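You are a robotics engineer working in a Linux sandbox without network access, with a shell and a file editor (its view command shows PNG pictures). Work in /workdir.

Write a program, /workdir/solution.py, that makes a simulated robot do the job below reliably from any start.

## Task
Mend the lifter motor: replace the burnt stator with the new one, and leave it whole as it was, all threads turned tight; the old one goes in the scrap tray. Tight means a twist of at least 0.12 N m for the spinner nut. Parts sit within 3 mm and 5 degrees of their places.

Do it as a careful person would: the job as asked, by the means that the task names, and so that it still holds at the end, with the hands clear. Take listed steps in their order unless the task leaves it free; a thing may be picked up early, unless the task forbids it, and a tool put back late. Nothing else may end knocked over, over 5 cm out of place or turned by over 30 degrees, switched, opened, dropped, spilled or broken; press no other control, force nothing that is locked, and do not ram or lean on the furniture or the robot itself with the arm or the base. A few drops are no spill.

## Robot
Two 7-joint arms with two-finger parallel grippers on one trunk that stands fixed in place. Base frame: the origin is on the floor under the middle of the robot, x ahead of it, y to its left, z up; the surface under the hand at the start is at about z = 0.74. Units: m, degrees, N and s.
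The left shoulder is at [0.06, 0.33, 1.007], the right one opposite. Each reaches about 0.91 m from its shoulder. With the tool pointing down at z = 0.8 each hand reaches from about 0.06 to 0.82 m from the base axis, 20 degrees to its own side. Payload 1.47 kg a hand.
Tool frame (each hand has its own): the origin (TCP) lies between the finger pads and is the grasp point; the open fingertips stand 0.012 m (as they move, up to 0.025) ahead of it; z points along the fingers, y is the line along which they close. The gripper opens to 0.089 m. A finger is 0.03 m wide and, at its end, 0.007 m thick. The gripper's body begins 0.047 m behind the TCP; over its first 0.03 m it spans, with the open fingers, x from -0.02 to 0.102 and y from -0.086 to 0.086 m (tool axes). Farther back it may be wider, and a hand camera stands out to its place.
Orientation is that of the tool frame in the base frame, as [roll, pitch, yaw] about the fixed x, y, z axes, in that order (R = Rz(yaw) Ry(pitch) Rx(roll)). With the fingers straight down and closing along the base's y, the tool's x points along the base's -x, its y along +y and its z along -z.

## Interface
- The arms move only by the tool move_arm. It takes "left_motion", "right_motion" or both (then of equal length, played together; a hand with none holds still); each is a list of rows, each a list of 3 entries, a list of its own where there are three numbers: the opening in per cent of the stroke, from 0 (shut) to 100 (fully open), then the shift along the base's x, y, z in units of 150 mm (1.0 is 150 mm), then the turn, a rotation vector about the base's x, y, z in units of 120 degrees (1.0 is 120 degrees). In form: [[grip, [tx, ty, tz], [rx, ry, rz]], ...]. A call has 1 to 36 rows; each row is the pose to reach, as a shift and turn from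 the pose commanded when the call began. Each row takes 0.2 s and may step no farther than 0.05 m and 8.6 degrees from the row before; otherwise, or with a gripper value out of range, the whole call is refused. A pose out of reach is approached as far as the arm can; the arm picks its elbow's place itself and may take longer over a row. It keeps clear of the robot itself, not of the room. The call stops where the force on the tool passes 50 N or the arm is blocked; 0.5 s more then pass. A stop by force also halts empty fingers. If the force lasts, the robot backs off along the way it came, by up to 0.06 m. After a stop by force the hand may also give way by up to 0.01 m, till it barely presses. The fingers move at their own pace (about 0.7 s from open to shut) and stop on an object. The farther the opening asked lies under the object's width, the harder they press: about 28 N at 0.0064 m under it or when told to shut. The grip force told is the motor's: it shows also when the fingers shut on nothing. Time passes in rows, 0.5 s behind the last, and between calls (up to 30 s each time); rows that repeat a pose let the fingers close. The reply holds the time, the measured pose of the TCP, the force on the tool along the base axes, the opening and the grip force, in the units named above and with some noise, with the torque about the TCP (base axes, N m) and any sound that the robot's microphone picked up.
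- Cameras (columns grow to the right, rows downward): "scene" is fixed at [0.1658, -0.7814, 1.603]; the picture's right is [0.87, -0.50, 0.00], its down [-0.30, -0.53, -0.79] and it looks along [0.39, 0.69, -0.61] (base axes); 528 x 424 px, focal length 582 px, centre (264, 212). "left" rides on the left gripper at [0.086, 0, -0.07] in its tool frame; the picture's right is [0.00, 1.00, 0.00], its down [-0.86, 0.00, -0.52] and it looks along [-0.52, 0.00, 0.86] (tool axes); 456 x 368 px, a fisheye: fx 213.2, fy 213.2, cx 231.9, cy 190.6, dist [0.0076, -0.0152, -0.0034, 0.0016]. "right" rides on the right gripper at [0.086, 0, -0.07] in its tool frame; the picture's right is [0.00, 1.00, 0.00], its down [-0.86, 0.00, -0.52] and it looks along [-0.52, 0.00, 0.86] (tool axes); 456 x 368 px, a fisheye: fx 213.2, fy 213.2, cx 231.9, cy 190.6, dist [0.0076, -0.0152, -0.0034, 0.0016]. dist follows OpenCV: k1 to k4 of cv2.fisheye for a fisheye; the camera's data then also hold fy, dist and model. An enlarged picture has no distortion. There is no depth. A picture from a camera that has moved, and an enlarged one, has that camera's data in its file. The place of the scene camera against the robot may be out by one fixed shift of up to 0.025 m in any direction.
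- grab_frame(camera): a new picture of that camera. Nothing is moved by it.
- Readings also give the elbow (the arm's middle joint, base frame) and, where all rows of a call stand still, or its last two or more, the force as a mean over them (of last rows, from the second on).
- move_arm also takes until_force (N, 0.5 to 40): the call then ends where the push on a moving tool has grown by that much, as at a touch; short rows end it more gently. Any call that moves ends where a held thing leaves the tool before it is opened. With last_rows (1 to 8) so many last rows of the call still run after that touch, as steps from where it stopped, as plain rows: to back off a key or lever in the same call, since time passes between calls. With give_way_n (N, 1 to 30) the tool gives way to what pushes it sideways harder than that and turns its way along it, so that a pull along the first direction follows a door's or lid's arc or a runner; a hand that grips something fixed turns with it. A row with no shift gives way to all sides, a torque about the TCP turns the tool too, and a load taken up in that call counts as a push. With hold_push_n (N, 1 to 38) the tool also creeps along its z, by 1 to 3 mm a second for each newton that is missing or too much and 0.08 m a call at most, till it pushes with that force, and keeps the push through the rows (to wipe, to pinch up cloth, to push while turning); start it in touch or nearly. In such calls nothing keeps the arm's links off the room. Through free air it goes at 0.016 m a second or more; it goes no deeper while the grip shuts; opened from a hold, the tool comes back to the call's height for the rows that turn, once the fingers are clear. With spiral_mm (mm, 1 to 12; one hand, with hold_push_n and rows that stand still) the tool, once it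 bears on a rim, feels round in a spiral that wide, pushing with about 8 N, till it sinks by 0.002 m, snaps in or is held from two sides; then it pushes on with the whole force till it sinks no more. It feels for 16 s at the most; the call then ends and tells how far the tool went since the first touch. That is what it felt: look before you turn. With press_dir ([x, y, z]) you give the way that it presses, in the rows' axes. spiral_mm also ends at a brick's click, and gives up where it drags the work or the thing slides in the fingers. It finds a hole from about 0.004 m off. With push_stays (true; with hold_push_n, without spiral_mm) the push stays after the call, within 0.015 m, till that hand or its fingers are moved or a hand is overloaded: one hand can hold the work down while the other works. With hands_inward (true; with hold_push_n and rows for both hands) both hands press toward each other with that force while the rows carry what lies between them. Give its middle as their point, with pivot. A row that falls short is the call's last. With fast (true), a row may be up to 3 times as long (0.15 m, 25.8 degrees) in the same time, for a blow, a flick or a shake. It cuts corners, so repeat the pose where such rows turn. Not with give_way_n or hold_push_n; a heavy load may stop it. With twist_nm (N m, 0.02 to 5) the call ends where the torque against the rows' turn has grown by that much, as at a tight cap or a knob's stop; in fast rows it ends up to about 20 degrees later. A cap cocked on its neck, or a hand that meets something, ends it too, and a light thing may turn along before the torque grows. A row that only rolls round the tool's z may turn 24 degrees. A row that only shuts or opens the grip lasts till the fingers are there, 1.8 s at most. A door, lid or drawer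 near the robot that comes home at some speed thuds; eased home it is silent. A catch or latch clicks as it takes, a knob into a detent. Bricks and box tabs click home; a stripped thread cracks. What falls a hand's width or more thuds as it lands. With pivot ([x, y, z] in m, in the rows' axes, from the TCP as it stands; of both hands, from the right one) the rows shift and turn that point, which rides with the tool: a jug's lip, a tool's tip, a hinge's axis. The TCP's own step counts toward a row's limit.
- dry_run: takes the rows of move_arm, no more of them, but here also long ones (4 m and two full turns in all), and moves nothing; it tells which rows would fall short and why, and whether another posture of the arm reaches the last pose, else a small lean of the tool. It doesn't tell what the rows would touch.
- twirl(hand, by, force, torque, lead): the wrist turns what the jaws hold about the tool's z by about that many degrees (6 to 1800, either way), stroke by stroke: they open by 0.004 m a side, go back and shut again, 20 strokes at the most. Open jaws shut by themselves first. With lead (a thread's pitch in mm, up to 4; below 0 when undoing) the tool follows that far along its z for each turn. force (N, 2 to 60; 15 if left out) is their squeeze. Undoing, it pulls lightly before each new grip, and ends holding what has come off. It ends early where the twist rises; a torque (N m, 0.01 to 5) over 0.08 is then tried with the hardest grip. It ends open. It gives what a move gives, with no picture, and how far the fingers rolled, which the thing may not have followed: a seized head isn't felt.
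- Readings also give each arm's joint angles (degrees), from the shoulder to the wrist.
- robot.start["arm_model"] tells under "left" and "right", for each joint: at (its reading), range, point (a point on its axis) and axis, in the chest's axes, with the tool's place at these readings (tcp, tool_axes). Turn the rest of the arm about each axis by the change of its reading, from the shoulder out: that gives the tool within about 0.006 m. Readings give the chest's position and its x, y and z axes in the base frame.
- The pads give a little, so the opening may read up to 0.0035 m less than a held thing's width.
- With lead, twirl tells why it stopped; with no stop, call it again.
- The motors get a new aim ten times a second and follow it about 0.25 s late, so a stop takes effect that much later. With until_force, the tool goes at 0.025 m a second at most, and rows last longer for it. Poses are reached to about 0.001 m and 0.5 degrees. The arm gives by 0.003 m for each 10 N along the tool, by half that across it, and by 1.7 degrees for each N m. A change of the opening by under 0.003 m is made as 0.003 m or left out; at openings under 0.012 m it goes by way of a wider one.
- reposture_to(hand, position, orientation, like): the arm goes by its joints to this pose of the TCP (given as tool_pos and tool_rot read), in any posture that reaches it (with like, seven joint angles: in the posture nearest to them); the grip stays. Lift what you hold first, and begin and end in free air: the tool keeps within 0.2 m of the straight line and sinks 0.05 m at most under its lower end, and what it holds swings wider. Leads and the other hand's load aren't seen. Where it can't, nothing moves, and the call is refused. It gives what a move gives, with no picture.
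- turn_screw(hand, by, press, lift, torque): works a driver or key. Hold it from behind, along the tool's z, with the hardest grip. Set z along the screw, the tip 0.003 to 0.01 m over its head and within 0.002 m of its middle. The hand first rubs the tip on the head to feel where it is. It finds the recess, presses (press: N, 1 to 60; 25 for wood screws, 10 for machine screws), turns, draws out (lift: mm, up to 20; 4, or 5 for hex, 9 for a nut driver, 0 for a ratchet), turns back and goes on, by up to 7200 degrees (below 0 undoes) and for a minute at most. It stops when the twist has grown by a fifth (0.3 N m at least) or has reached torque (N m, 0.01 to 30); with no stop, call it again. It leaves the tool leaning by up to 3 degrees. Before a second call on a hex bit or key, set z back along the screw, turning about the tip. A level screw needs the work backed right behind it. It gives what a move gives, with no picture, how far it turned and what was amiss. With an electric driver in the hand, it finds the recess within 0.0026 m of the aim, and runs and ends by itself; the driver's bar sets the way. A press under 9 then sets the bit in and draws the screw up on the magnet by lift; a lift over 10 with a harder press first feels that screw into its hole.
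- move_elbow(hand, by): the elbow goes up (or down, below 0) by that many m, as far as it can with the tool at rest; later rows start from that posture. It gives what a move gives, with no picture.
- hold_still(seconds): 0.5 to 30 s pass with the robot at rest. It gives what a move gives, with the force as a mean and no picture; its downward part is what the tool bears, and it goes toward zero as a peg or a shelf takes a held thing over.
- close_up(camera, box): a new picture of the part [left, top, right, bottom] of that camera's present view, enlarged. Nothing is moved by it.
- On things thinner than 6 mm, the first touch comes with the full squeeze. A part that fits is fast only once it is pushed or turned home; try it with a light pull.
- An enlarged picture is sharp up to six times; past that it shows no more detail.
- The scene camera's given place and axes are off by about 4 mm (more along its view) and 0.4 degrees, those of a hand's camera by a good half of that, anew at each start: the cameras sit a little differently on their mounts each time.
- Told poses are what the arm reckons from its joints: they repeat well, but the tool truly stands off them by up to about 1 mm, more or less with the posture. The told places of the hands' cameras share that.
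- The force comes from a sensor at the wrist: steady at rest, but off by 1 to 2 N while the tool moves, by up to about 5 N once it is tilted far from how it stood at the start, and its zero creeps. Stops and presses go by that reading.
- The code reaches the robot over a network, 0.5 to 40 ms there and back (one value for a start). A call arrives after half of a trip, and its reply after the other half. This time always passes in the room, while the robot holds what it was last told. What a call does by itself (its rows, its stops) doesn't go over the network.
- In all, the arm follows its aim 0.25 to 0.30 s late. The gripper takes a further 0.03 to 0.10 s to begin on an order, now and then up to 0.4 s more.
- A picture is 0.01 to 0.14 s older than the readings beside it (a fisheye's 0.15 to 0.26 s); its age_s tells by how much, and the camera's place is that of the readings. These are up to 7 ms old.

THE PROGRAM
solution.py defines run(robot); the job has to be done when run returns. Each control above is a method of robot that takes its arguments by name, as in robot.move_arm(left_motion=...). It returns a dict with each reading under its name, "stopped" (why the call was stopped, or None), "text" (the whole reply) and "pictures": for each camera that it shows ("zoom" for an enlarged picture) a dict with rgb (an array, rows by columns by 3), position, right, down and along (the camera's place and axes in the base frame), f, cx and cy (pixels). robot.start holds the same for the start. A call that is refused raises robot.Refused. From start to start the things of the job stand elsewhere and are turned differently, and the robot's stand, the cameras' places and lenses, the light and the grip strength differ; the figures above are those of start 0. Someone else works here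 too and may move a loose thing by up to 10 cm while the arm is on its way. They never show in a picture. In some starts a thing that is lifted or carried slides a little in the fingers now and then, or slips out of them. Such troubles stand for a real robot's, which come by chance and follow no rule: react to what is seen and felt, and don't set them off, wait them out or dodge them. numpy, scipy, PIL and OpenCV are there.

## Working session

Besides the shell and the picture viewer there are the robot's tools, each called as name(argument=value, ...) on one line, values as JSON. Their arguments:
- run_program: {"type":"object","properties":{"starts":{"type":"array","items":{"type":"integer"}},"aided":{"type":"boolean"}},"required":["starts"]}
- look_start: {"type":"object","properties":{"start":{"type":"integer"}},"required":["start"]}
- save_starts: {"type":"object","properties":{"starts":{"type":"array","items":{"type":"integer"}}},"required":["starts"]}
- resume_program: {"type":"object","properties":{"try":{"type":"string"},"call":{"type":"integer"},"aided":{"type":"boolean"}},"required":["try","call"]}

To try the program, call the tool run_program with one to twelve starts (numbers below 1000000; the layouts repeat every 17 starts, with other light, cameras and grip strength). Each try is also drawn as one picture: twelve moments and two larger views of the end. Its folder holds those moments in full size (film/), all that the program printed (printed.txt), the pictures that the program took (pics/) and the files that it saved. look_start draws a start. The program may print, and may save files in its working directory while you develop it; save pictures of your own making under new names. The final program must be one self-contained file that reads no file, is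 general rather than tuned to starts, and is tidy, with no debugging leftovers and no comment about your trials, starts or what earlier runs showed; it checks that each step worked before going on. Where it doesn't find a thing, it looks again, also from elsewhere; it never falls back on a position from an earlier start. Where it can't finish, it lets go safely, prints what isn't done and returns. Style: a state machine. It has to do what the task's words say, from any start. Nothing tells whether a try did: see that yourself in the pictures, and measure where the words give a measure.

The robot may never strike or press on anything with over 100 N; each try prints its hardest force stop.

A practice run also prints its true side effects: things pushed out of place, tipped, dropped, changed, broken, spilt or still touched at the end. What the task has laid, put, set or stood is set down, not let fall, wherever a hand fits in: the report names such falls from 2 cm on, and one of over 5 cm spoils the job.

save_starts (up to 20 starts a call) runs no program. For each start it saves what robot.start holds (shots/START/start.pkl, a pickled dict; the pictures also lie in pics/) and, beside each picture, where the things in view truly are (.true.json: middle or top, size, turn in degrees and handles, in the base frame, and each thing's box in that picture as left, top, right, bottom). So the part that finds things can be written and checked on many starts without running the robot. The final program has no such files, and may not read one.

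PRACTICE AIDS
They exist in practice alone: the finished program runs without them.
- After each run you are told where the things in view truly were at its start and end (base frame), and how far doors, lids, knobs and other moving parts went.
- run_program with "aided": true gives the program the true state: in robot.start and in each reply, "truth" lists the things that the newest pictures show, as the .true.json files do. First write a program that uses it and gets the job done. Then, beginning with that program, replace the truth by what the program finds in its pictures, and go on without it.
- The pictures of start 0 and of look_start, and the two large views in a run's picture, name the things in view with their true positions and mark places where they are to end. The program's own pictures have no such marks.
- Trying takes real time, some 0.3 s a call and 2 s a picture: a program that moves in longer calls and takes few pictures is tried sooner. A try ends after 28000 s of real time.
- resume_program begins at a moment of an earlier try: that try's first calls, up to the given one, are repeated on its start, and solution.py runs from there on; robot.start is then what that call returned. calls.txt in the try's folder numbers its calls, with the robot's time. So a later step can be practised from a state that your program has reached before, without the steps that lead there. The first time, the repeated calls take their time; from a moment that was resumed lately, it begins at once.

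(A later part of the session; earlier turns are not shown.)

```bash
cd /workdir && cat sol/b_vis.py sol/c_parts.py
```

```text
# ----------------------------------------------------------------------------- vision

# Weights of R, G and B whose sum falls when an edge is crossed outward. ANY takes any edge.
BLUE, RED = np.array([(-1, 0, 1), (1, -1.3, 0.3)], float)
LIGHT, STEEL, DARK = np.array([(0.33, 0.33, 0.33), (0, 0, 1), (-1, 0, 0)], float)
ANY = np.zeros(3)
# Where an edge is seen from: how far out, and how far up, the face beside it looks.
ALL, NEAR, FAR, TOP, UNDER = (0, 0), (1, 0), (-1, 0), (0, 1), (0, -1)

Colour = namedtuple("Colour", "hue spread saturation brightness")
Edge = namedtuple("Edge", "points tangents outward tints facing")
Fit = namedtuple("Fit", "pose support")


class View:
    """An enlarged picture with its pinhole camera and the pose of the hand that took it."""

    def __init__(self, picture, eye, tool, balance=1.0):
        self.eye, self.tool = eye, tool
        self.axes = np.array([picture["right"], picture["down"], picture["along"]], float)
        self.focal = picture["f"]
        self.centre = np.array([picture["cx"], picture["cy"]])
        rgb = (picture["rgb"] * np.asarray(balance)).astype(np.float32)
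        gain = 200.0 / max(float(np.percentile(rgb.max(axis=2), 90)), 80.0)
        self.rgb = cv2.GaussianBlur(gain * rgb, (0, 0), 1.0)
        self.size = np.array(rgb.shape[1::-1])

    def project(self, points):
        local = (points - self.eye) @ self.axes.T
        return self.centre + self.focal * local[..., :2] / local[..., 2:]

    def hit(self, pixel, height):
        """Where the ray through a pixel meets a level plane."""
        ray = np.append((np.array(pixel) - self.centre) / self.focal, 1.0) @ self.axes
        return self.eye + ray * (height - self.eye[2]) / ray[2]

    def scale(self, point):
        """Pixels per metre at that point."""
        return self.focal / ((point - self.eye) @ self.axes[2])

    def contains(self, pixels):
        return np.all((pixels > 1) & (pixels < self.size - 2), axis=-1)

    def balance(self, points):
        """Make grey what most of the points show; tells the gains."""
        pixels = self.project(points)
        grey = np.median(sample(self.rgb, pixels[None])[0, self.contains(pixels)], axis=0) + 1.0
        self.rgb *= grey.mean() / grey
        return grey.mean() / grey

    def shows(self, colour, points):
        """Whether the picture has that colour at each of a grid of points."""
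        pixels = self.project(points)
        hue, saturation, value = cv2.split(cv2.cvtColor(sample(self.rgb, pixels), cv2.COLOR_RGB2HSV))
        return ((np.abs(wrap(hue - colour.hue)) <= colour.spread) & (saturation >= colour.saturation)
                & (value <= colour.brightness) & self.contains(pixels))

    def stands_out(self, points):
        """Whether the picture differs from its surroundings at each of a grid of points."""
        pixels = self.project(points)
        rgb = np.minimum(sample(self.rgb, pixels), 255).astype(np.uint8)
        return (norm(rgb - cv2.medianBlur(rgb, 41).astype(float)) > 45) & self.contains(pixels)

    def behind_fingers(self, points):
        """Whether the wide open fingers hide each point."""
        eye, rays = self.tool.inverse()(self.eye), (points - self.eye) @ self.tool.rot
        by_tips = eye + rays * (0.012 - eye[2]) / rays[..., 2:]
        return (by_tips[..., 0] < 0.018) & (np.abs(by_tips[..., 1]) > 0.042)

    def slopes(self, points, normals):
        """How fast each point's image runs along its normal as the point moves."""
        local = (points - self.eye) @ self.axes.T
        radial = -np.sum(normals * local[:, :2], axis=1) / local[:, 2]
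        return self.focal / local[:, 2:] * np.column_stack([normals, radial]) @ self.axes


def sample(image, pixels):
    pixels = pixels.astype(np.float32)
    return cv2.remap(image, pixels[..., 0], pixels[..., 1], cv2.INTER_LINEAR,
                     borderMode=cv2.BORDER_REPLICATE)


def edge(points, tangents, outward, tint, side=ALL):
    return Edge(*np.broadcast_arrays(points * MM, tangents, outward, tint, side[0] * outward + side[1] * UP))


def ring(radius, height, count=180):
    return radius * toward(np.arange(count) * 360.0 / count) + height * UP


def rim(radius, height, tint, side=TOP, count=40, centre=0.0):
    outward = ring(1.0, 0.0, count)
    points = ring(radius, height, count) + centre
    return edge(points, np.cross(UP, outward), outward, tint, side)


def line(start, end, outward, tint, count=12):
    points = np.linspace(start, end, count)
    return edge(points, unit(points[-1] - points[0]), np.array(outward, float), tint)


def silhouette(view, cloud, count=90):
    """Evenly spaced points round the image of a convex body, and their outward normals."""
    pixels = view.project(cloud)
    corners = cv2.convexHull(pixels.astype(np.float32), returnPoints=False)[:, 0]
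    corners = np.append(corners, corners[0])
    sides = np.diff(pixels[corners], axis=0)
    way = np.append(0.0, np.cumsum(norm(sides)))
    stops = (np.arange(count) + 0.5) * way[-1] / count
    points = np.column_stack([np.interp(stops, way, column) for column in cloud[corners].T])
    return points, unit(sides[np.searchsorted(way, stops) - 1, ::-1] * [1, -1])


class Outline:
    """What a thing shows in a picture: the silhouette of its convex hull, and edges on it."""

    def __init__(self, edges=(), hull=(), tint=ANY):
        self.edges = Edge(*map(np.concatenate, zip(*edges))) if edges else None
        self.hull = np.concatenate(hull) * MM if hull else None
        self.tint = tint

    def trace(self, pose, view):
        """Points of the outline in the room, with their image normals and their tints."""
        pieces = []
        if self.hull is not None:
            points, normals = silhouette(view, pose(self.hull))
            pieces.append((points, normals, np.tile(self.tint, (len(points), 1))))
        if self.edges is not None:
            edges = self.edges
            sight = unit(pose.inverse()(view.eye) - edges.points.mean(axis=0))
            seen = edges.facing @ sight >= 0.1 * norm(edges.facing) + 0.3 * np.abs(edges.facing[:, 2])
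            points = pose(edges.points[seen])
            tangents, outward = (
                view.project(points + 0.1 * MM * way[seen] @ pose.rot.T) - view.project(points)
                for way in (edges.tangents, edges.outward))
            normals = unit(tangents[:, ::-1] * [1, -1])
            normals *= np.sign(np.sum(normals * outward, axis=1))[:, None]
            pieces.append((points, normals, edges.tints[seen]))
        return [np.concatenate(column) for column in zip(*pieces)]


def contrast(gradients, tints):
    """Strength of the expected kind of edge, from outward colour gradients (n, k, 3)."""
    tinted = -np.einsum("nkc,nc->nk", gradients, tints)
    return np.where(tints.any(axis=1)[:, None], tinted, 0.6 * norm(gradients))


def find_edges(view, pixels, normals, tints, span):
    """Offset along each normal to the best edge within span pixels, and whether there is one."""
    steps = np.arange(-span, span + 0.1, 0.5)
    colours = sample(view.rgb, pixels[:, None] + steps[:, None] * normals[:, None])
    strength = contrast(np.gradient(colours, 0.5, axis=1), tints)
    before, middle, after = strength[:, :-2], strength[:, 1:-1], strength[:, 2:]
    peaks = (middle >= before) & (middle > after) & (middle > 2.0)
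    merit = peaks * np.sqrt(np.abs(middle)) * np.exp(-(steps[1:-1] / span) ** 2)
    best = np.arange(len(pixels)), np.argmax(merit, axis=1)
    bend = np.minimum(before[best] - 2 * middle[best] + after[best], -1e-6)
    offsets = steps[1:-1][best[1]] + 0.25 * np.clip((before[best] - after[best]) / bend, -1, 1)
    return offsets, peaks[best] & view.contains(pixels)


def slide(outline, view, guesses, radius):
    """Slide each guessed pose across the picture to where its outline matches; best first."""
    span = radius * view.scale(guesses[0].pos)
    pitch = max(span / 16, 1.5)
    steps = np.arange(-span, span + 0.1, pitch)
    shifts = np.array(list(itertools.product(steps, steps)))
    soft = cv2.GaussianBlur(view.rgb, (0, 0), max(0.7 * pitch, 1.5))
    down, right = np.gradient(soft * max(0.7 * pitch, 1.5), axis=(0, 1))
    found = []
    for pose in guesses:
        points, normals, tints = (column[::2] for column in outline.trace(pose, view))
        pixels = view.project(points)[:, None] + shifts
        gradients = (sample(right, pixels) * normals[:, None, :1]
                     + sample(down, pixels) * normals[:, None, 1:])
        scores = np.mean(np.tanh(contrast(gradients, tints) / 12) * view.contains(pixels), axis=0)
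        middle = points.mean(axis=0)
        moved = view.hit(view.project(middle) + shifts[np.argmax(scores)], middle[2])
        found.append((scores.max(), pose + (moved - middle)))
    return [pose for _, pose in sorted(found, key=lambda pair: -pair[0])]


def refine(outline, views, guess, spread, axes=None, spans=(10, 7, 5, 4, 3, 3)):
    """Fit a pose to the edges. spread: expected error along, then about, axes or the guess's."""
    frame = np.kron(np.eye(2), guess.rot if axes is None else axes)
    spread = np.concatenate([spread[:3], np.radians(spread[3:])]) + 1e-7
    prior = frame @ np.diag(spread ** -2.0) @ frame.T
    pose, support = guess, 0.0
    for span in spans:
        rows, misses, matched = [], [], []
        for view in views:
            points, normals, tints = outline.trace(pose, view)
            offsets, found = find_edges(view, view.project(points), normals, tints, span)
            slopes = view.slopes(points, normals)
            rows.append(np.hstack([slopes, np.cross(points - pose.pos, slopes)])[found])
            misses.append(offsets[found])
            matched.append(found & (np.abs(offsets) < 1.5))
        rows, misses = np.concatenate(rows), np.concatenate(misses)
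        support = sum(map(np.sum, matched)) / max(sum(map(len, matched)), 60)
        drift = np.append(pose.pos - guess.pos, np.radians(turn_of(pose.rot @ guess.rot.T)))
        step = np.zeros(6)
        for _ in range(4):
            weights = 0.25 / (1 + ((misses - rows @ step) / (0.3 * span)) ** 2)
            step = np.linalg.solve(rows.T * weights @ rows + prior,
                                   rows.T * weights @ misses - prior @ drift)
        pose = Pose(pose.pos + step[:3], turn(np.degrees(step[3:])) @ pose.rot)
    return Fit(pose, support)


def match(outline, view, guesses, radius, spread, axes=None, tries=4):
    """The best fit of an outline that lies within radius of one of the guessed poses."""
    starts = slide(outline, view, guesses, radius)[:tries]
    return max((refine(outline, [view], pose, spread, axes) for pose in starts),
               key=lambda fit: fit.support)


def patches(view, part, level, ignore=None, any_colour=False):
    """Rough poses of the patches of a part's colour on a level plane, the likeliest first."""
    cell = 1.5 * MM
    columns, rows = np.meshgrid(np.arange(400), np.arange(400))
    corner = view.hit(view.centre, level) - 200 * cell * (X + Y)
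    points = corner + cell * np.dstack([columns, rows, 0 * rows])
    mask = view.stands_out(points) if any_colour else view.shows(part.colour, points)
    mask &= ~view.behind_fingers(points)
    if ignore:
        mask[mask] = ~covered(points[mask], view.eye, ignore)

    def morph(image, operation, size):
        disc = cv2.getStructuringElement(cv2.MORPH_ELLIPSE, (int(size / cell) | 1,) * 2)
        return cv2.morphologyEx(image.astype(np.uint8), operation, disc)

    if any_colour:
        mask = morph(morph(mask, cv2.MORPH_CLOSE, 5 * MM), cv2.MORPH_OPEN, 8 * MM)
    else:
        too_wide = morph(morph(mask, cv2.MORPH_OPEN, part.patch), cv2.MORPH_DILATE, 12 * MM)
        mask = morph(mask & (too_wide == 0), cv2.MORPH_CLOSE, 16 * MM)
    found = []
    for contour in cv2.findContours(mask, cv2.RETR_EXTERNAL, cv2.CHAIN_APPROX_SIMPLE)[0]:
        middle, size, angle = cv2.minAreaRect(contour)
        misfit = norm(np.log((np.sort(size) + 1) * cell / [part.width, part.length]))
        yaw = angle if size[0] > size[1] else angle + 90.0
        found.append((misfit, Pose(corner + cell * np.append(middle, 0.0), turn(yaw * UP))))
    return [pose for misfit, pose in sorted(found, key=lambda pair: pair[0]) if misfit < 1.4]


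def bearing(view, colour, centre, radii, period):
    """The azimuth in which a colour runs out from centre."""
    angles = np.arange(360.0)
    rays = centre + np.linspace(*radii, 30)[:, None, None] * toward(angles)
    cover = view.shows(colour, rays).reshape(-1, period).mean(axis=0)
    offsets = wrap(angles[:period] - angles[:period, None], period)
    peak = np.argmax(np.exp(-(offsets / 6.0) ** 2) @ cover)
    weights = cover * (np.abs(offsets[peak]) < period / 12 + 5)
    return angles[peak] + weights @ offsets[peak] / (weights.sum() + 1e-9)


def teeth(view, pose):
    """A stator's pose, turned by the least angle that puts a tooth on its x axis."""
    angles = np.arange(0.0, 360.0, 2.0)
    shades = sample(view.rgb, view.project(pose(0.0125 * toward(angles) + 0.013 * UP))[None])[0, :, 0]
    phase = np.angle(shades @ np.exp(12j * np.radians(angles)), deg=True) / 12
    return pose @ Pose((0, 0, 0), turn(phase * UP))

# ----------------------------------------------------------------------------- the things

def rings(*profile):
    return [ring(radius, height) for radius, height in profile]


def rounded_box(length, width, corner, height):
    """Points round a rectangle with rounded corners."""
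    outward = ring(1.0, 0.0, 72)
    return corner * outward + np.sign(outward) * [length - corner, width - corner, 0] + height * UP


def box_rim(length, width, height, tint):
    """The straight stretches of a level rectangle's edge, given its half sizes."""
    edges = []
    for out, along, reach, span in ((X, Y, length, width - 7), (Y, X, width, length - 7)):
        for sign in (-1, 1):
            middle = sign * reach * out + height * UP
            edges.append(line(middle - span * along, middle + span * along, sign * out, tint, 24))
    return edges


def finger_outline(gap):
    """The edges of both fingers that a hand's camera sees, in the tool's frame."""
    edges = []
    for sign in (-1, 1):
        corner, mirror = np.array([0, sign * gap / 2, fingertip(gap)]) / MM, np.array([1, sign, 1])
        for start, end, outward in (((16, 7.2, -5), (16, 7.2, -17), Y),
                                    ((15.4, 3, -1.35), (15.4, 6, -1.35), X),
                                    ((9, 0, -1.4), (-9, 0, -1.4), -Y),
                                    ((-14.2, 0, -6), (-14.2, 0, -14), -Y)):
            edges.append(line(corner + mirror * start, corner + mirror * end, mirror * outward, -LIGHT))
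    return Outline(edges)


NUT_OUTLINE = Outline([rim(10.05, 11.65, ANY, NEAR, count=60)],
                      rings((9.95, 0.3), (9.95, 11.85), (9.4, 14), (8.67, 17), (6.96, 20),
                            (4.6, 22.5), (1.5, 24.5)))
WASHER_OUTLINE = Outline([rim(4.4, 6, ANY, count=30), rim(10.6, 6, LIGHT, NEAR)],
                         rings((10.9, 0.1), (10.9, 5.6)), RED)
HUB_OUTLINE = Outline([rim(3.3, 10, -LIGHT, count=30), rim(8.92, 9.6, ANY, count=60),
                       rim(8.9, 0, -BLUE, NEAR)])
BELL_OUTLINE = Outline(
    [rim(3.71, 17.8, -BLUE, count=16, centre=14.05 * toward(60.0 * k + 30)) for k in range(6)]
    + [rim(9.04, 21.3, -BLUE, FAR), rim(2, 46, ANY, count=16), rim(3, 44.7, ANY, FAR, count=24)],
    rings((21.06, 0), (21.06, 16.1), (19.5, 17.8)), BLUE)
POST_OUTLINE = Outline([rim(6.06, 14.5, LIGHT, NEAR), rim(4.83, 17, LIGHT, FAR),
                        rim(3.55, 17, ANY, NEAR), rim(21.07, -0.6, ANY, FAR, count=80)])
STATOR_HULL = rings((17.5, 1.8), (17.45, 12.2))
NEW_OUTLINE = Outline([rim(6.3, 14, ANY), rim(9, 13.4, STEEL, count=60),
                       rim(16, 12.3, -STEEL, count=80), rim(17.35, 12.2, ANY, NEAR, count=60)],
                      STATOR_HULL, ANY)
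BURNT_OUTLINE = Outline([rim(6.3, 14, ANY), rim(9, 13.4, LIGHT), rim(16, 12.3, DARK)], STATOR_HULL, DARK)
TRAY_OUTLINE = Outline(box_rim(42, 32, 23.5, -LIGHT) + box_rim(44.9, 34.9, 23.5, RED),
                       [rounded_box(44.9, 34.9, 7, 23.5), rounded_box(43, 33, 7, 1)], RED)
BOARD_OUTLINE = Outline(box_rim(128, 208, -24, BLUE))

NUT_PROFILE = MM * np.array([(9.9, 0), (9.9, 12), (7, 20), (2, 25)])
WASHER_PROFILE = MM * np.array([(11, 0), (11, 6)])
HUB_PROFILE = MM * np.array([(9, 0), (9, 10)])
BELL_PROFILE = MM * np.array([(21, 0), (21, 16), (19.5, 18), (9, 21.5), (3, 46)])
STATOR_PROFILE = MM * np.array([(9, 0), (17.3, 1.8), (17.3, 12.2), (9, 14)])
TRAY_PROFILE = MM * np.array([(35, 0), (35, 24)])


SOOT, COPPER, COBALT = Colour(0, 180, 0.0, 88), Colour(16, 13, 0.38, 999), Colour(212, 18, 0.25, 999)


class Part:
    """A loose thing.

    patch: no patch of its colour is so wide.
    shares: colours, with the least and the most that it shows of each; most have their own all over.
    edge_on: how much of those it shows when it is seen from the side.
    clarity: the support that a fit of its outline is sure to have in a clear view.
    profile: radii and heights of the circles round it.
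    seat: its underside over the stator's. depth: the fingertips over its underside in a grip.
    rests: the tilts at which it is found lying; at the last it lies on its side with no prop.
    sway: from a tilt under this it falls upright.
    spins: the turns about its axis from which a fit has to start.
    bevel: the radius of the bevel in its bore, which alone marks its underside.
    """

    def __init__(self, name, outline, colour, patch, profile, length=0.0, seat=None, depth=None,
                 rests=(0,), sway=45, spins=(0,), bevel=None, shares=None, edge_on=1.0, clarity=0.76):
        self.name, self.outline, self.colour, self.patch = name, outline, colour, patch
        self.profile, self.seat, self.depth, self.clarity = profile, seat, depth, clarity
        self.rests, self.sway, self.spins, self.bevel, self.edge_on = rests, sway, spins, bevel, edge_on
        self.shares = [(colour, 0.4, 1.0)] if shares is None else shares
        self.width, self.height = profile.max(axis=0) * [2, 1]
        self.length = max(length, self.width)
        self.wall = profile[profile[:, 0] == self.width / 2, 1]
        self.waist = min(self.height / 2, 0.0125)

    def middle(self, pose):
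        """The middle of its bulk."""
        return pose.raised(self.waist).pos

    def has_colour(self, view, pose):
        """Whether the picture has the part's colours where that pose would put it."""
        border = silhouette(view, pose(np.concatenate(rings(*self.profile))))[0]
        inside = np.linspace(self.middle(pose) + 0 * border, border, 11)[5:10]
        scale = np.interp(abs(pose.axis @ unit(view.eye - pose.pos)), (0, 1), (self.edge_on, 1))
        return all(least <= view.shows(colour, inside).mean() / scale <= most
                   for colour, least, most in self.shares)

    def lowest(self, tilt):
        """The height of its lowest point over its origin."""
        return np.min(self.profile @ [-np.sin(np.radians(tilt)), np.cos(np.radians(tilt))])

    def stance(self, rot):
        """Its pose when it touches the plane z = 0, with its middle over the origin."""
        pose = Pose((0, 0, 0), rot).raised(-self.waist)
        return pose + (-pose.pos[2] - self.lowest(pose.tilt)) * UP

    def turned(self, pose, rot):
        """A pose, turned about the part's middle."""
        return Pose(self.middle(pose), rot @ pose.rot).raised(-self.waist)

    def at_rest(self, pose):
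        """A pose, tilted to the nearest one in which the part can lie."""
        rest = min(self.rests, key=lambda tilt: abs(tilt - pose.tilt))
        return self.turned(pose, turn((rest - pose.tilt) * unit(np.cross(UP, pose.axis))))

    def flipped(self, pose):
        return self.turned(pose, turn(180 * pose.rot[:, 0]))


NUT = Part("spinner nut", NUT_OUTLINE, Colour(41, 9, 0.54, 999), 0.04, NUT_PROFILE,
           seat=0.0415, depth=0.003, rests=(0, 90), sway=26)
WASHER = Part("washer", WASHER_OUTLINE, Colour(3, 10, 0.22, 999), 0.035, WASHER_PROFILE,
              seat=0.035, depth=0.001, rests=(0, 90))
PROPELLER = Part("propeller", HUB_OUTLINE, Colour(21, 7, 0.33, 999), 0.035, HUB_PROFILE, length=0.2,
                 seat=0.025, depth=0.002, shares=[])  # glare bleaches its hub
BELL = Part("bell", BELL_OUTLINE, COBALT, 0.06, BELL_PROFILE, seat=0.003, depth=0.005,
            rests=(0, 95, 122), sway=44, spins=(0, -20, 20), shares=[(COBALT, 0.2, 1.0)])
BURNT = Part("burnt stator", BURNT_OUTLINE, SOOT, 0.05, STATOR_PROFILE, seat=0.0, depth=0.003,
             rests=(0, 90), shares=[(SOOT, 0.3, 1.0), (COPPER, 0.0, 0.33)], clarity=0.7)
NEW = Part("new stator", NEW_OUTLINE, COPPER, 0.014, STATOR_PROFILE, seat=0.0, depth=0.003,
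           rests=(0, 90), bevel=7.3, shares=[(COPPER, 0.27, 1.05), (SOOT, 0.0, 1.3)], edge_on=0.2)
TRAY = Part("scrap tray", TRAY_OUTLINE, Colour(3, 10, 0.35, 999), 0.11, TRAY_PROFILE, length=0.09,
            spins=range(0, 180, 15), clarity=0.5)
OLD_BUILD = [BURNT, BELL, PROPELLER, WASHER, NUT]
NEW_BUILD = [NEW, BELL, PROPELLER, WASHER, NUT]
```

```bash
cd /workdir && cat sol/e_bench.py; cat dev/build.py; cat dev/t_base.py
```

```text
# ----------------------------------------------------------------------------- planning

# A way to grip: the fingers' lean, how far the part sits off their middle, and the share of
# its wall that they leave out.
Style = namedtuple("Style", "lean offset rise", defaults=[0, 0.0, 0.0])
# grip: the tool in the part's frame. turn: what is added to the target's yaw.
# stance: how the part is to touch the board when it is laid down.
Plan = namedtuple("Plan", "cost arm grip turn stance", defaults=[0.0, Pose((0, 0, 0))])

BOARD_TOP, POST_TOP = -0.024, 0.017  # over the stator's seat
BOARD_HALF, BOARD_THICKNESS = np.array([0.13, 0.21]), 0.014
STUDS = ((-0.085, 0.0), (-0.082, 0.062), (0.088, 0.087))  # they stand on the board, about the seat
TRAY_FLOOR = 0.004
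FALLEN, INVERTED = 45, 150  # tilts
FINGER_PLAY = 0.010
HEADINGS = np.arange(0.0, 360.0, 15.0)
CENTRED = [Style()]
ANY_STYLE = ([Style(lean) for lean in (0, 15, 30, 45)]
             + [Style(0, offset) for offset in (-0.009, 0.009, -0.012, 0.012)]
             + [Style(lean, offset, 0.5) for lean in (0, 15) for offset in (0.0, -0.012, 0.012)])
LEANS, OFFSETS = np.arange(-30.0, 61.0, 10.0), MM * np.arange(-15, 16, 3)


def shape(part, pose):
    """The blocks that a part fills."""
    if part is TRAY:
        return ([block(pose, (x, 0, part.height), 0, 0.033, 0.002) for x in (-0.0435, 0.0435)]
                + [block(pose, (0, y, part.height), 0.043, 0, 0.002) for y in (-0.0335, 0.0335)])
    if part is PROPELLER:
        return [block(pose, (0, 0, part.height), 0.09, 0, 0.011)]
    rise = np.sin(np.radians(pose.tilt)) * UP
    return [Block(Pose(pose.raised(height).pos + radius * rise), 0, 0, radius)
            for radius, height in part.profile]


def grip_on(part, heading, style=Style()):
    """The tool in the frame of a part that it holds by the sides."""
    drift = style.lean / 45 * (0.027 if part is WASHER else 0.012)  # toward the fingers' low corner
    anchor = np.array([max(style.offset - drift, -0.012), 0.0, fingertip(part.width)])
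    wall = part.wall.max() - part.depth
    rise = np.clip((FINGER_HALF_WIDTH + anchor[0]) * np.sin(np.radians(style.lean)),
                   style.rise * wall, wall - 1.5 * MM)
    rot = tool_rot(heading, style.lean)
    return Pose((part.depth + rise) * UP - rot @ anchor, rot)


def clasp(part, rot, leans, offset):
    """A grip on a fallen part that leaves the fingers off the floor at each of these leans.

    rot: the part's axes in the tool's frame. Tells the tool in the part's frame, and the share
    of the part's wall that lies between the pads.
    """
    tip = fingertip(part.width)
    middles = offset * X + (tip + MM * np.arange(-12, 2))[:, None] * UP
    origins = middles - part.wall.mean() * rot[:, 2]
    wall = origins[:, None] + np.linspace(*part.wall, 12)[:, None] * rot[:, 2]
    cover = np.mean((np.abs(wall[..., 0]) < FINGER_HALF_WIDTH - MM) & (wall[..., 2] < tip - 2 * MM), axis=1)
    for lean in leans:
        up = tool_rot(0, lean)[2]
        floor = origins @ up + part.lowest(angle_between(rot[:, 2], up))
        cover *= tip * up[2] - FINGER_HALF_WIDTH * abs(up[0]) > floor + MM
    best = np.argmax(cover - 10 * norm(middles - (tip - 0.008) * UP))
    return Pose(origins[best], rot).inverse(), cover[best]


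class Bench:
    """What is known of the things on the table, and where a hand has room among them."""

    def __init__(self):
        self.motor = None  # the stator's seat; its y runs along the boom
        self.mounted = list(OLD_BUILD)
        self.loose = {}
        self.slackness = 0.0  # of the nut: how far it stands over its seat
        self.yaws = dict.fromkeys(OLD_BUILD + [NEW], 0.0)
        self.missed = {part: [] for part in self.yaws}  # headings from which a grip has failed

    def board(self):
        """The middle of the board's top; its x points away from the robot."""
        return Pose(self.motor.pos + BOARD_TOP * UP, turn(wrap(self.motor.yaw, 180) * UP))

    def floor(self, point, margin=0.0):
        """The height of the board at a point that is on it by that margin, else of the table."""
        board = self.board()
        beyond = np.any(np.abs(board.inverse()(point)[:2]) > BOARD_HALF - margin)
        return board.pos[2] - BOARD_THICKNESS * beyond

    def grounded(self, part, pose):
        """A pose, raised or lowered until the part touches the floor."""
        return pose + (self.floor(part.middle(pose)) - pose.pos[2] - part.lowest(pose.tilt)) * UP

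    def sunk(self, part, pose):
        """Whether a pose would have a part reach into what it lies on."""
        return pose.pos[2] + part.lowest(pose.tilt) < self.floor(pose.pos, part.width / 2) - 0.002

    def seat(self, part):
        height = part.seat + (self.slackness if part is NUT else 0.0)
        return self.motor @ Pose(height * UP, turn(self.yaws[part] * UP))

    def pose(self, part):
        return self.seat(part) if part in self.mounted else self.loose[part]

    def knows(self, part):
        return part in self.mounted or part in self.loose

    def in_tray(self, part):
        if part not in self.loose or TRAY not in self.loose:
            return False
        middle = self.loose[TRAY].inverse()(part.middle(self.loose[part]))
        return np.all(np.abs(middle) < [TRAY.length / 2, TRAY.width / 2, TRAY.height])

    def forget(self, part):
        self.loose = {other: pose for other, pose in self.loose.items() if other is not part}
        self.mounted = [other for other in self.mounted if other is not part]

    def boom(self):
        """Blocks for the boom, with the motor's foot at one end and its clamp at the other."""
        motor = self.motor
        return [block(motor, (0, 0, 0), radius=0.022), block(motor, (0, 0, POST_TOP), radius=0.006),
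                block(motor, (0, 0, -0.008), 0.021, 0.021), block(motor, (0, 0.06, -0.006), 0, 0.06, 0.009),
                block(motor, (0, 0.13, 0.002), 0.022, 0.022)]

    def things(self, but=None):
        """Blocks for all that stands on the board or beside it."""
        blocks = self.boom() + [block(self.motor, (x, y, -0.008), radius=0.007) for x, y in STUDS]
        for part in self.mounted + list(self.loose):
            if part is not but:
                blocks += shape(part, self.pose(part))
        return blocks

    def in_view(self, part, eye):
        """Whether nothing stands between an eye and a loose part."""
        ray = np.linspace(self.loose[part].raised(part.height).pos, eye, 30)
        return clearance(ray, self.things(but=part)) > part.width / 2

    def surroundings(self):
        """Blocks for the table, the board and the leaflet that leans behind it."""
        board, give = self.board(), 0.003
        leaflet = board @ Pose((BOARD_HALF[0], 0, -BOARD_THICKNESS), turn(-63.4 * Y))
        return [block(board, (0, 0, -BOARD_THICKNESS - give), 2.0, 2.0),
                block(board, (0, 0, -give), *BOARD_HALF), Block(leaflet, 1.0, 0.3, 0.0)]

    def top(self):
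        """The height of the motor as it is now built."""
        return max([self.motor.pos[2] + POST_TOP]
                   + [self.seat(part).pos[2] + part.height for part in self.mounted])

    def above(self, pose):
        """A tool pose, raised to where the fingers and their load pass over everything."""
        level = max(obstacle.top.pos[2] for obstacle in self.things()) + 0.043
        return pose + max(level - pose.pos[2], 0.0) * UP

    def cost(self, arm, tool, skin, blocks):
        """How awkward a tool pose is; infinite if it is out of reach or without room."""
        slack = min(arm.slack(tool), arm.slack(self.above(tool)))
        roll, lean = abs(arm.roll(tool)), angle_between(tool.axis, -UP)
        if slack < 0.008 or roll > 125 or lean > 66:
            return np.inf
        room = clearance(tool(skin), blocks)
        if room < 0.003:
            return np.inf
        return (0.05 * roll + 0.3 * lean + 100 * abs(tool.rot[2, 1])
                + 300 * max(0.035 - slack, 0.0) + 3000 * max(0.015 - room, 0.0))

    def room(self, part, tool):
        """The clearance of a hand that is open for a part."""
        blocks = self.things(but=part) + self.surroundings()
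        return clearance(tool(hand_skin(part.width + FINGER_PLAY)), blocks)

    def aversion(self, part, headings):
        """The cost of coming at a part from a side where that has failed."""
        return 40 * np.sum(np.abs(wrap(np.subtract.outer(headings, self.missed[part]))) < 50, axis=-1)

    def plan(self, part, arms, styles, target=None, period=15):
        """The best way to grip a part, and to bring it to target but for turns by period."""
        skin = hand_skin(part.width + FINGER_PLAY)
        blocks = self.things(but=part) + self.surroundings()
        headings = HEADINGS[::12] if part is PROPELLER else HEADINGS
        turns = wrap(headings - headings[:, None])
        best = Plan(np.inf, None, None)
        for style, arm in itertools.product(styles, arms):
            unease = 2000 * abs(style.offset) + 120 * style.rise
            if unease > best.cost:
                continue
            grips = [grip_on(part, heading, style) for heading in headings]
            first, last = (np.array([self.cost(arm, pose @ grip, skin, blocks) for grip in grips])
                           for pose in (self.pose(part), target or self.pose(part)))
            first += unease + self.aversion(part, self.pose(part).yaw + headings)
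            costs = np.add.outer(first, last) + 0.02 * np.abs(turns) + np.where(turns % period, np.inf, 0)
            way = np.unravel_index(np.argmin(costs), costs.shape)
            if costs[way] < best.cost:
                best = Plan(costs[way], arm, grips[way[0]], turns[way])
        return best if best.arm else None

    def righting(self, part, arms):
        """The best way to grip a fallen part: to stand it up, else on its side, else elsewhere."""
        pose, skin = self.loose[part], hand_skin(part.width + FINGER_PLAY)
        blocks = self.things(but=part) + self.surroundings()
        headings = [way for way in azimuth(pose.axis) + HEADINGS if abs(toward(way + 90) @ pose.axis) < 0.1]
        turns = []
        for heading, first, last in itertools.product(headings, LEANS, LEANS):
            held = tool_rot(heading, first).T @ pose.rot
            stance = part.stance(tool_rot(heading, last) @ held)
            ranks = (stance.tilt < part.sway, abs(stance.tilt - part.rests[-1]) < 11, first == last)
            if any(ranks):
                unrest = 1000 * ranks.index(True) or 2 * stance.tilt
                turns.append((unrest + self.aversion(part, heading), held, (first, last), stance))
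        best = Plan(np.inf, None, None)
        for unrest, held, leans, stance in sorted(turns, key=lambda option: option[0]):
            for offset in OFFSETS if unrest < best.cost else []:
                grip, cover = clasp(part, held, leans, offset)
                for arm in arms if cover > 0.5 else []:
                    cost = unrest + 50 * (1 - cover) + 500 * abs(offset) + self.cost(arm, pose @ grip, skin, blocks)
                    best = min(best, Plan(cost, arm, grip, 0.0, stance), key=lambda plan: plan.cost)
        return best if best.arm else None

    def pick_up(self, part, arms):
        """The best way to grip a loose part as it lies."""
        fallen = self.loose[part].tilt > FALLEN
        return self.righting(part, arms) if fallen else self.plan(part, arms, ANY_STYLE)

    def without(self, part):
        bench = copy(self)
        bench.forget(part)
        return bench

    def blocker(self, part, arms):
        """A neighbour that can be taken away, and then leaves room to grip a part."""
        near = (other for other, pose in self.loose.items()
                if other not in (part, TRAY) and norm(pose.pos - self.loose[part].pos) < other.length / 2 + 0.07)
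        return next((other for other in near
                     if self.without(other).pick_up(part, arms) and self.pick_up(other, arms)), None)

    def under_blades(self, part, arms):
        """Whether a loose part can be gripped only while the propeller is off the motor."""
        if part not in self.loose or norm(self.loose[part].pos - self.motor.pos) > 0.2:
            return False
        off, on = self.without(PROPELLER), self.without(PROPELLER)
        on.mounted.append(PROPELLER)
        return not on.pick_up(part, arms) and bool(off.pick_up(part, arms))

    def way_out(self, part, arms):
        """The stroke of the shut fingers that best brings a part into the open: arm, start, shift."""
        skin, blocks = hand_skin(0.0), self.things(but=part) + self.surroundings()
        strokes = (self.blade_strokes if part is PROPELLER else self.round_strokes)(part, blocks)
        best, least = None, np.inf
        for merit, tips, heading, shift in sorted(strokes, key=lambda stroke: -stroke[0]):
            for arm, lean in itertools.product(arms, (0, 25)) if -merit < least else []:
                lowest = tips + FINGER_HALF_WIDTH * np.sin(np.radians(lean)) * UP
                start = Pose(lowest, tool_rot(heading, lean)).raised(-fingertip(0.0))
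                costs = (self.cost(arm, start + share * shift, skin, blocks) - merit for share in (0, 1, 0.3, 0.7))
                costs = list(itertools.takewhile(least.__gt__, costs))
                if len(costs) == 4:
                    best, least = (arm, start, shift), float(max(costs))
        return best

    def skimming(self, point, shift):
        """A point, put at the height where the fingertips pass just over the floor."""
        return np.append(point[:2], max(self.floor(point, -0.02), self.floor(point + shift, -0.02)) + 0.0045)

    def blade_strokes(self, propeller, blocks):
        """Pushes on a blade that swing the hub round: merit, fingertips, heading and shift of each."""
        body = np.array(list(itertools.product(np.linspace(-0.06, 0.1, 17), (-0.01, 0.01), [0.005])))
        for end, side, stroke in itertools.product((0, 180), (-1, 1), (0.035, 0.05, 0.07)):
            blade = self.loose[propeller].upright() @ Pose((0, 0, 0), turn(end * UP))
            swung = blade @ Pose(-0.09 * X, turn(side * np.degrees(stroke / 0.18) * UP)) @ Pose(0.09 * X)
            room = max(self.room(propeller, swung @ grip_on(propeller, way)) for way in (0, 180))
            merit = 6000 * min(room, 0.015) + 3000 * min(clearance(swung(body), blocks), 0.0) - 200 * stroke
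            shift = side * stroke * blade.rot[:, 1]
            for station, way in itertools.product((0.06, 0.075, 0.09), (0, 180)):
                yield merit, self.skimming(blade((station, -side * 0.022, 0)), shift), blade.yaw + way, shift

    def round_strokes(self, part, blocks):
        """Pushes on a round part, and strokes over its top that roll it if it has fallen."""
        pose = self.loose[part]
        body = pose(np.concatenate(rings(*part.profile))[::10])
        middle, top = body.mean(axis=0), body[body[:, 2] > body[:, 2].max() - MM].mean(axis=0)
        for way in azimuth(pose.axis) + HEADINGS:
            ahead = toward(way)
            rooms = [clearance(body + length * ahead, blocks) for length in (0.008, 0.016, 0.025)]
            if min(rooms) < -MM or self.floor(middle + 0.035 * ahead) != self.floor(middle):
                continue
            merit, back = 6000 * min(rooms[-1], 0.025), np.min((body - middle) @ ahead)
            for swing, aside in itertools.product((0, 90, 180, 270), (0, -1, 1)):
                lead, flank = (0.012, 0.015) if swing % 180 else (0.019, 0.0075)
                off_centre = aside * flank * toward(way + 90)
                tips = self.skimming(middle + (back - lead) * ahead + off_centre, 0.03 * ahead)
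                for rise in np.arange(0.0, top[2] - tips[2] - 0.005, 0.009):
                    yield merit - 1000 * rise - 20 * abs(aside), tips + rise * UP, way + swing, 0.03 * ahead
                if FALLEN < pose.tilt < INVERTED and abs(ahead @ pose.axis) < 0.01:
                    tips = top + (0.008 - lead) * ahead + 0.6 * off_centre
                    yield merit - 20 - 20 * abs(aside), tips, way + swing, 2.4 * lead * ahead

    def spots(self, part, fitter):
        """Free places for a part on the board, the best first; fitter is to reach them easily."""
        blocks = self.things(but=part) + (shape(PROPELLER, self.seat(PROPELLER)) if part in (WASHER, NUT) else [])
        grid = np.array(list(itertools.product(np.arange(-0.12, 0.121, 0.01),
                                               np.arange(-0.2, 0.201, 0.01), [BOARD_TOP])))
        strain = np.maximum(norm((self.motor(grid) - fitter.shoulder)[:, :2]) - 0.68, 0.0)
        reach = np.linspace(-0.5, 0.5, 13) * (part.length - part.width)
        ranked = []
        for yaw in (0.0, 90.0) if part is PROPELLER else (0.0,):
            points = grid[:, None] + reach[:, None] * toward(yaw)
            room = np.min([gaps(self.motor(points), obstacle)[0] for obstacle in blocks]
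                          + [np.min(BOARD_HALF - np.abs(points[..., :2]), axis=-1) + 0.01], axis=0)
            room -= part.width / 2
            ease = np.minimum([room[:, 6], room.min(axis=1)], 0.032).mean(axis=0)
            merit = ease - 0.04 * norm(grid[:, :2]) - strain
            ranked += [(merit[k], self.motor @ Pose(grid[k], turn(yaw * UP)))
                       for k in np.flatnonzero(room.min(axis=1) > 0.006)]
        return [spot for _, spot in sorted(ranked, key=lambda pair: -pair[0])]

    def best_turn(self, hold, spot):
        """The cost and pose of the easiest way to lay a held part on a spot."""
        arm, part, in_hand, stance = hold
        skin = hand_skin(part.width + FINGER_PLAY)
        blocks = self.things(but=part) + self.surroundings()
        options = []
        for heading in HEADINGS[::12] if part is PROPELLER else HEADINGS:
            pose = spot @ Pose((0, 0, 0), turn(heading * UP)) @ stance
            tool = pose @ in_hand.inverse()
            swing = abs(arm.roll(tool) - arm.roll(arm.aim))
            if FALLEN < stance.tilt < INVERTED:  # it is best taken again with its top away from the arm
                swing = 5 * abs(wrap(azimuth(pose.axis) - arm.outward(pose.pos)))
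            options.append((self.cost(arm, tool, skin, blocks) + 0.06 * swing, pose))
        return min(options, key=lambda option: option[0])
# build.py [clean] | [RUN N] [exp.py]
import sys,glob,pickle,base64
s=''.join(open(f).read() for f in sorted(glob.glob('/workdir/sol/?_*.py')))
a=sys.argv[1:]
if a!=['clean']:
    s+=open('/workdir/dev/dbg.py').read()
    if a and not a[0].endswith('.py'):
        snap=pickle.load(open(glob.glob('/workdir/runs/%s*/dbg.pkl'%a[0])[0],'rb'))[0][int(a[1])]
        s+='_RESUME=%r\n'%base64.b64encode(pickle.dumps(snap))
    if a and a[-1].endswith('.py'): s+=open(a[-1]).read()
open('/workdir/solution.py','w').write(s); compile(s,'s','exec'); print(len(s.split('\n')),'lines')
exec(open('/workdir/dev/off.py').read())
import time
def worker(run,n):
    snap=pickle.load(open(glob.glob('/workdir/runs/%s*/dbg.pkl'%run)[0],'rb'))[0]
    S=snap[max(k for k in snap if k<=n)]
    P={p.name:p for p in OLD_BUILD+[NEW,TRAY]}
    w=Worker.__new__(Worker); b=w.bench=Bench(); b.motor=Pose(*S['motor']); b.mounted=[P[n] for n in S['mounted']]; b.loose={P[n]:Pose(*v) for n,v in S['loose'].items()}
    return w
class FA:
    def __init__(s,v): s.v=v
    def look(s,*a): return s.v
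class A(Arm):
    def __init__(s,side): s.side=side; s.shoulder=np.array([0.06,0.33 if side=='left' else -0.33,1.007])
arms=[A('left'),A('right')]
def options(b,part):
    pose, skin = b.loose[part], hand_skin(part.width + FINGER_PLAY)
    blocks = b.things(but=part) + b.surroundings()
    for heading, first, last in itertools.product(azimuth(pose.axis) + np.array([0, 180]), LEANS[::-1], LEANS):
        held = tool_rot(heading, first).T @ pose.rot
        stance = part.stance(tool_rot(heading, last) @ held)
        if stance.tilt<part.sway+8:
            grip, cover = clasp(part, held, (first, last)); t=pose@grip
            print(round(wrap(heading)),first,last,'tilt %.0f cover %.2f room %.1f'%(stance.tilt,cover,clearance(t(skin),blocks)*1000),[(round(a.roll(t)),round(a.slack(t),3)) for a in arms])
```

```bash
cd /workdir && cat dev/lg.sh; ls runs | tail -15; cat dev/dbg.py | head -90
```

```text
#!/bin/bash
# lg.sh RUN [from] [to] [pattern to drop]
f=$(ls -d /workdir/runs/$1* | head -1)/log.txt
awk -v a=${2:-0} -v b=${3:-99999} '{ if ($1+0>0) n=$1+0; else if ($1=="STATE") n=$2+0; if (n>=a && n<=b) print }' $f | grep -v -E "${4:-move<travel}" | sed -e 's/np.float64//g; s/STOP stopped in row \([0-9]*\) ([a-z]* hand): the force on the tool changed.*\(\[.*\]\)$/TOUCH\1 \2/; s/STOP stopped in row \([0-9]*\) ([a-z]* hand): the force on the tool changed.*/TOUCH\1/; s/until_force/uf/; s/true tilt/tt/; s/  */ /g' | cut -c1-${W:-210}
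046_start107
047_start103
048_start107
049_start400
049_start401
049_start402
049_start403
049_start404
049_start405
049_start406
049_start407
049_start408
049_start409
049_start410
049_start411


# ---- DEV ONLY
import pickle as _pk, base64 as _b64, sys as _sys, traceback as _tb, builtins as _bi
np.set_printoptions(precision=4,suppress=True,linewidth=200)
_log=open('log.txt','w'); _N=[0]; _T={}; _FITS=[]; _SNAP={}
def log(*a): _log.write(' '.join(map(str,a))+'\n'); _log.flush()
def print(*a): log('PRINT',*a); _bi.print(*a)
_PARTS={p.name:p for p in OLD_BUILD+[NEW,TRAY]}
_TN={'spinner nut':'spinner nut','washer':'propeller washer','propeller':'lifter propeller','bell':'motor bell','burnt stator':'burnt stator','new stator':'new stator','scrap tray':'scrap tray'}
_ON={id(p.outline):p.name for p in _PARTS.values()}; _ON[id(POST_OUTLINE)]='post'; _ON[id(BOARD_OUTLINE)]='board'
_call=Rig.call
def _c(self,control,**kw):
    _N[0]+=1
    try: rep=_call(self,control,**kw)
    except Trouble as e: log(_N[0],'REFUSED',e); raise
    t=rep.get('truth')
    for o in (t['things'] if isinstance(t,dict) else t or []):
        if 'centre' in o: _T[o['name']]=o
    if control=='close_up': _c.pic=rep['pictures']['zoom']; return rep
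    h=kw.get('hand') or ('left' if 'left_motion' in kw else 'right')
    if h+'_tool_pos' in rep:
        extra=[l[:150] for l in rep['text'].split('\n') if not l.startswith(('left','right','chest','time','stopped'))]
        f=_sys._getframe(1); names=[]
        while f and len(names)<3:
            if f.f_code.co_name not in('<module>','play','<genexpr>','_h','run'): names.append(f.f_code.co_name)
            f=f.f_back
        log(' ',_N[0],'<'.join(names),h[0].upper(),len(kw.get(h+'_motion',[])),rep[h+'_tool_pos'],rep[h+'_tool_rot'],'J7',rep[h+'_joint angles'][6],'E%.2f'%rep[h+'_elbow'][2],'F',rep.get(h+'_mean force',rep[h+'_wrist_force']),'g',rep[h+'_finger_gap'],{k:v for k,v in kw.items() if 'motion' not in k and k!='hand'} or '',('STOP '+rep['stopped'][:(60 if 'as much as was asked' in rep['stopped'] else 300)]) if rep['stopped'] else '',extra or '')
    return rep
Rig.call=_c
_R=[]; _L=['']
_refine=refine
def refine(*a,**k): f=_refine(*a,**k); _R.append(f); return f
_likeliest=likeliest
def likeliest(fits,m): f=_likeliest(fits,m); _L[0]=(_L[0]+' ')*(m>0.1)+'/'.join('%.2f%s'%(g.support,'*'*(g is f)) for g in fits); return f
def _err(part,p):
    o=_T.get(_TN[part.name]); return 'err %s tt %s'%(np.round((p.raised(part.height/2).pos-o['centre'])/MM,1),o['tilt']) if o else ''
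_match=match
def match(outline,view,guesses,*a,**k):
    fit=_match(outline,view,guesses,*a,**k); nm=_ON.get(id(outline),'finger'); p=fit.pose; s=''
    if nm in _PARTS and _TN[nm] in _T:
        o=_T[_TN[nm]]; s='err %s true tilt %s yaw %s'%(np.round((p.raised(_PARTS[nm].height/2).pos-o['centre'])/MM,1),o['tilt'],o['yaw'])
    log(' ',_N[0],'FIT',_sys._getframe(1).f_code.co_name,nm,'%.2f'%fit.support,p.pos,'tilt %.1f yaw %.1f'%(p.tilt,p.yaw),'moved',np.round((p.pos-guesses[0].pos)/MM,1),s)
    im=np.clip(view.rgb[:,:,::-1],0,255).astype(np.uint8).copy()
    for u,w in view.project(outline.trace(p,view)[0]):
        if abs(u)<2000 and abs(w)<2000: cv2.circle(im,(int(round(u)),int(round(w))),1,(0,255,0),-1)
    cv2.putText(im,'%d %s %.2f'%(_N[0],nm,fit.support),(3,18),0,0.65,(0,255,255),2)
    if not _FITS or _FITS[-1]['n']!=_N[0] or fit.support>_FITS[-1]['sup']: cv2.imwrite('fit_%03d.jpg'%_N[0],im); _FITS[:]=[f for f in _FITS if f['n']!=_N[0]]; _FITS.append(dict(sup=fit.support,pic=dict(_c.pic,rgb=cv2.imencode('.png',np.asarray(_c.pic['rgb']))[1]),guess=(guesses[0].pos,guesses[0].rot),n=_N[0],name=nm,eye=view.eye,tool=(view.tool.pos,view.tool.rot),pose=(p.pos,p.rot),truth=dict(_T),by=_sys._getframe(1).f_code.co_name))
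    return fit
def _dump(j):
    b=j.bench; P=lambda p:(p.pos,p.rot)
    return dict(motor=b.motor and P(b.motor),mounted=[p.name for p in b.mounted],loose={p.name:P(v) for p,v in b.loose.items()},yaws={p.name:v for p,v in b.yaws.items()},done=[s.name for s in j.done],
        arms=[dict(posture=a.posture,mount=P(a.mount),told=a.told_mounts,balance=a.balance,opening=a.opening,aim=P(a.aim),lens={k:(v if k!='rgb' else np.zeros(v.shape[:2]+(0,))) for k,v in a.lens.items()}) for a in j.arms],
        start={k:j.rig.robot.start[k] for k in('arm_model','chest position','chest axes')},n=_N[0],slack=b.slackness,py=j.propeller_yaw,heard=j.rig.heard)
def run(robot):
    S=_pk.loads(_b64.b64decode(_RESUME)) if _RESUME else None
    if S:
        robot.start.update(S['start']); robot.start['pictures']={s:a['lens'] for s,a in zip(('left','right'),S['arms'])}; _N[0]=S['n']
    j=Job(robot)
    if S:
        b=j.bench; b.motor=Pose(*S['motor']); b.mounted=[_PARTS[n] for n in S['mounted']]; b.loose={_PARTS[n]:Pose(*v) for n,v in S['loose'].items()}
        b.yaws={_PARTS[n]:v for n,v in S['yaws'].items()}; b.slackness=S['slack']; j.done={State[n] for n in S['done']}; j.propeller_yaw=S.get('py',90.0); j.rig.heard=S.get('heard','')
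        for a,d in zip(j.arms,S['arms']): a.posture=d.get('posture',[93.6,-26.3,-68.6,117.8,-25.5,74.0,0.0]); a.mount=Pose(*d['mount']); a.told_mounts=d['told']; a.opening=d['opening']; a.balance=d.get('balance',a.balance); a.aim=Pose(*d['aim'])
    def wrapped(state,fn):
        def _h(part):
            _SNAP[_N[0]]=_dump(j); log('STATE' if state is not State.REVIEW else ' state',_N[0],state.name,part.name,'t',j.rig.readings['time'])
            return fn(part)
        return _h
    _ms=j.measure_seat
    def ms(arm,part):
        _R.clear(); r=_ms(arm,part); f=max(_R,key=lambda f:f.support)
        log(' ',_N[0],'SEAT',part.name,r,'mounted' if part in j.bench.mounted else 'not','%.2f rise %.1f yaw %.1f'%(f.support,(f.pose.pos[2]-j.bench.motor.pos[2]-part.seat)/MM,j.bench.yaws[part]),'true',_T.get(_TN[part.name],{}).get('foot_top_z')); return r
    j.measure_seat=ms
    _iv=j.inverted
    def iv(arm,part,pose):
        _R.clear(); r=_iv(arm,part,pose)
        if _R: log(' ',_N[0],'BEVEL',part.name,'%.2f'%_R[-1].support,'true tilt',_T.get(_TN[part.name],{}).get('tilt'))
        return r
    j.inverted=iv
    _rg=Bench.righting
    def rg(self,part,arms):
        p=_rg(self,part,arms); t=p and self.loose[part]@p.grip; log('  RIGHTING',part.name,p and (round(p.cost),p.arm.side,'head',round(heading_of(t.rot)),'lean',round(angle_between(t.axis,-UP)*np.sign(t.rot[2,0])),'to tilt',round(p.stance.tilt))); return p
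    Bench.righting=rg
    _mh=j.measure_hold
    def mh():
        a=j.hold.pose; r=_mh(); b=j.hold.pose; log('  HOLD',j.hold.part.name,r,_L[0],'shift',np.round((b.pos-a.pos)/MM,1),'turn %.1f'%angle_between(a.axis,b.axis),_err(j.hold.part,j.hold.arm.pose@b)); return r
    j.measure_hold=mh
    _fd=j.find
    def fd(part):
        a=j.bench.loose.get(part); _fd(part); b=j.bench.pose(part); log('  FOUND',part.name,b.pos,'tilt %.0f'%b.tilt,_L[0],'was',a and np.round((a.pos-b.pos)/MM),_err(part,b))
```

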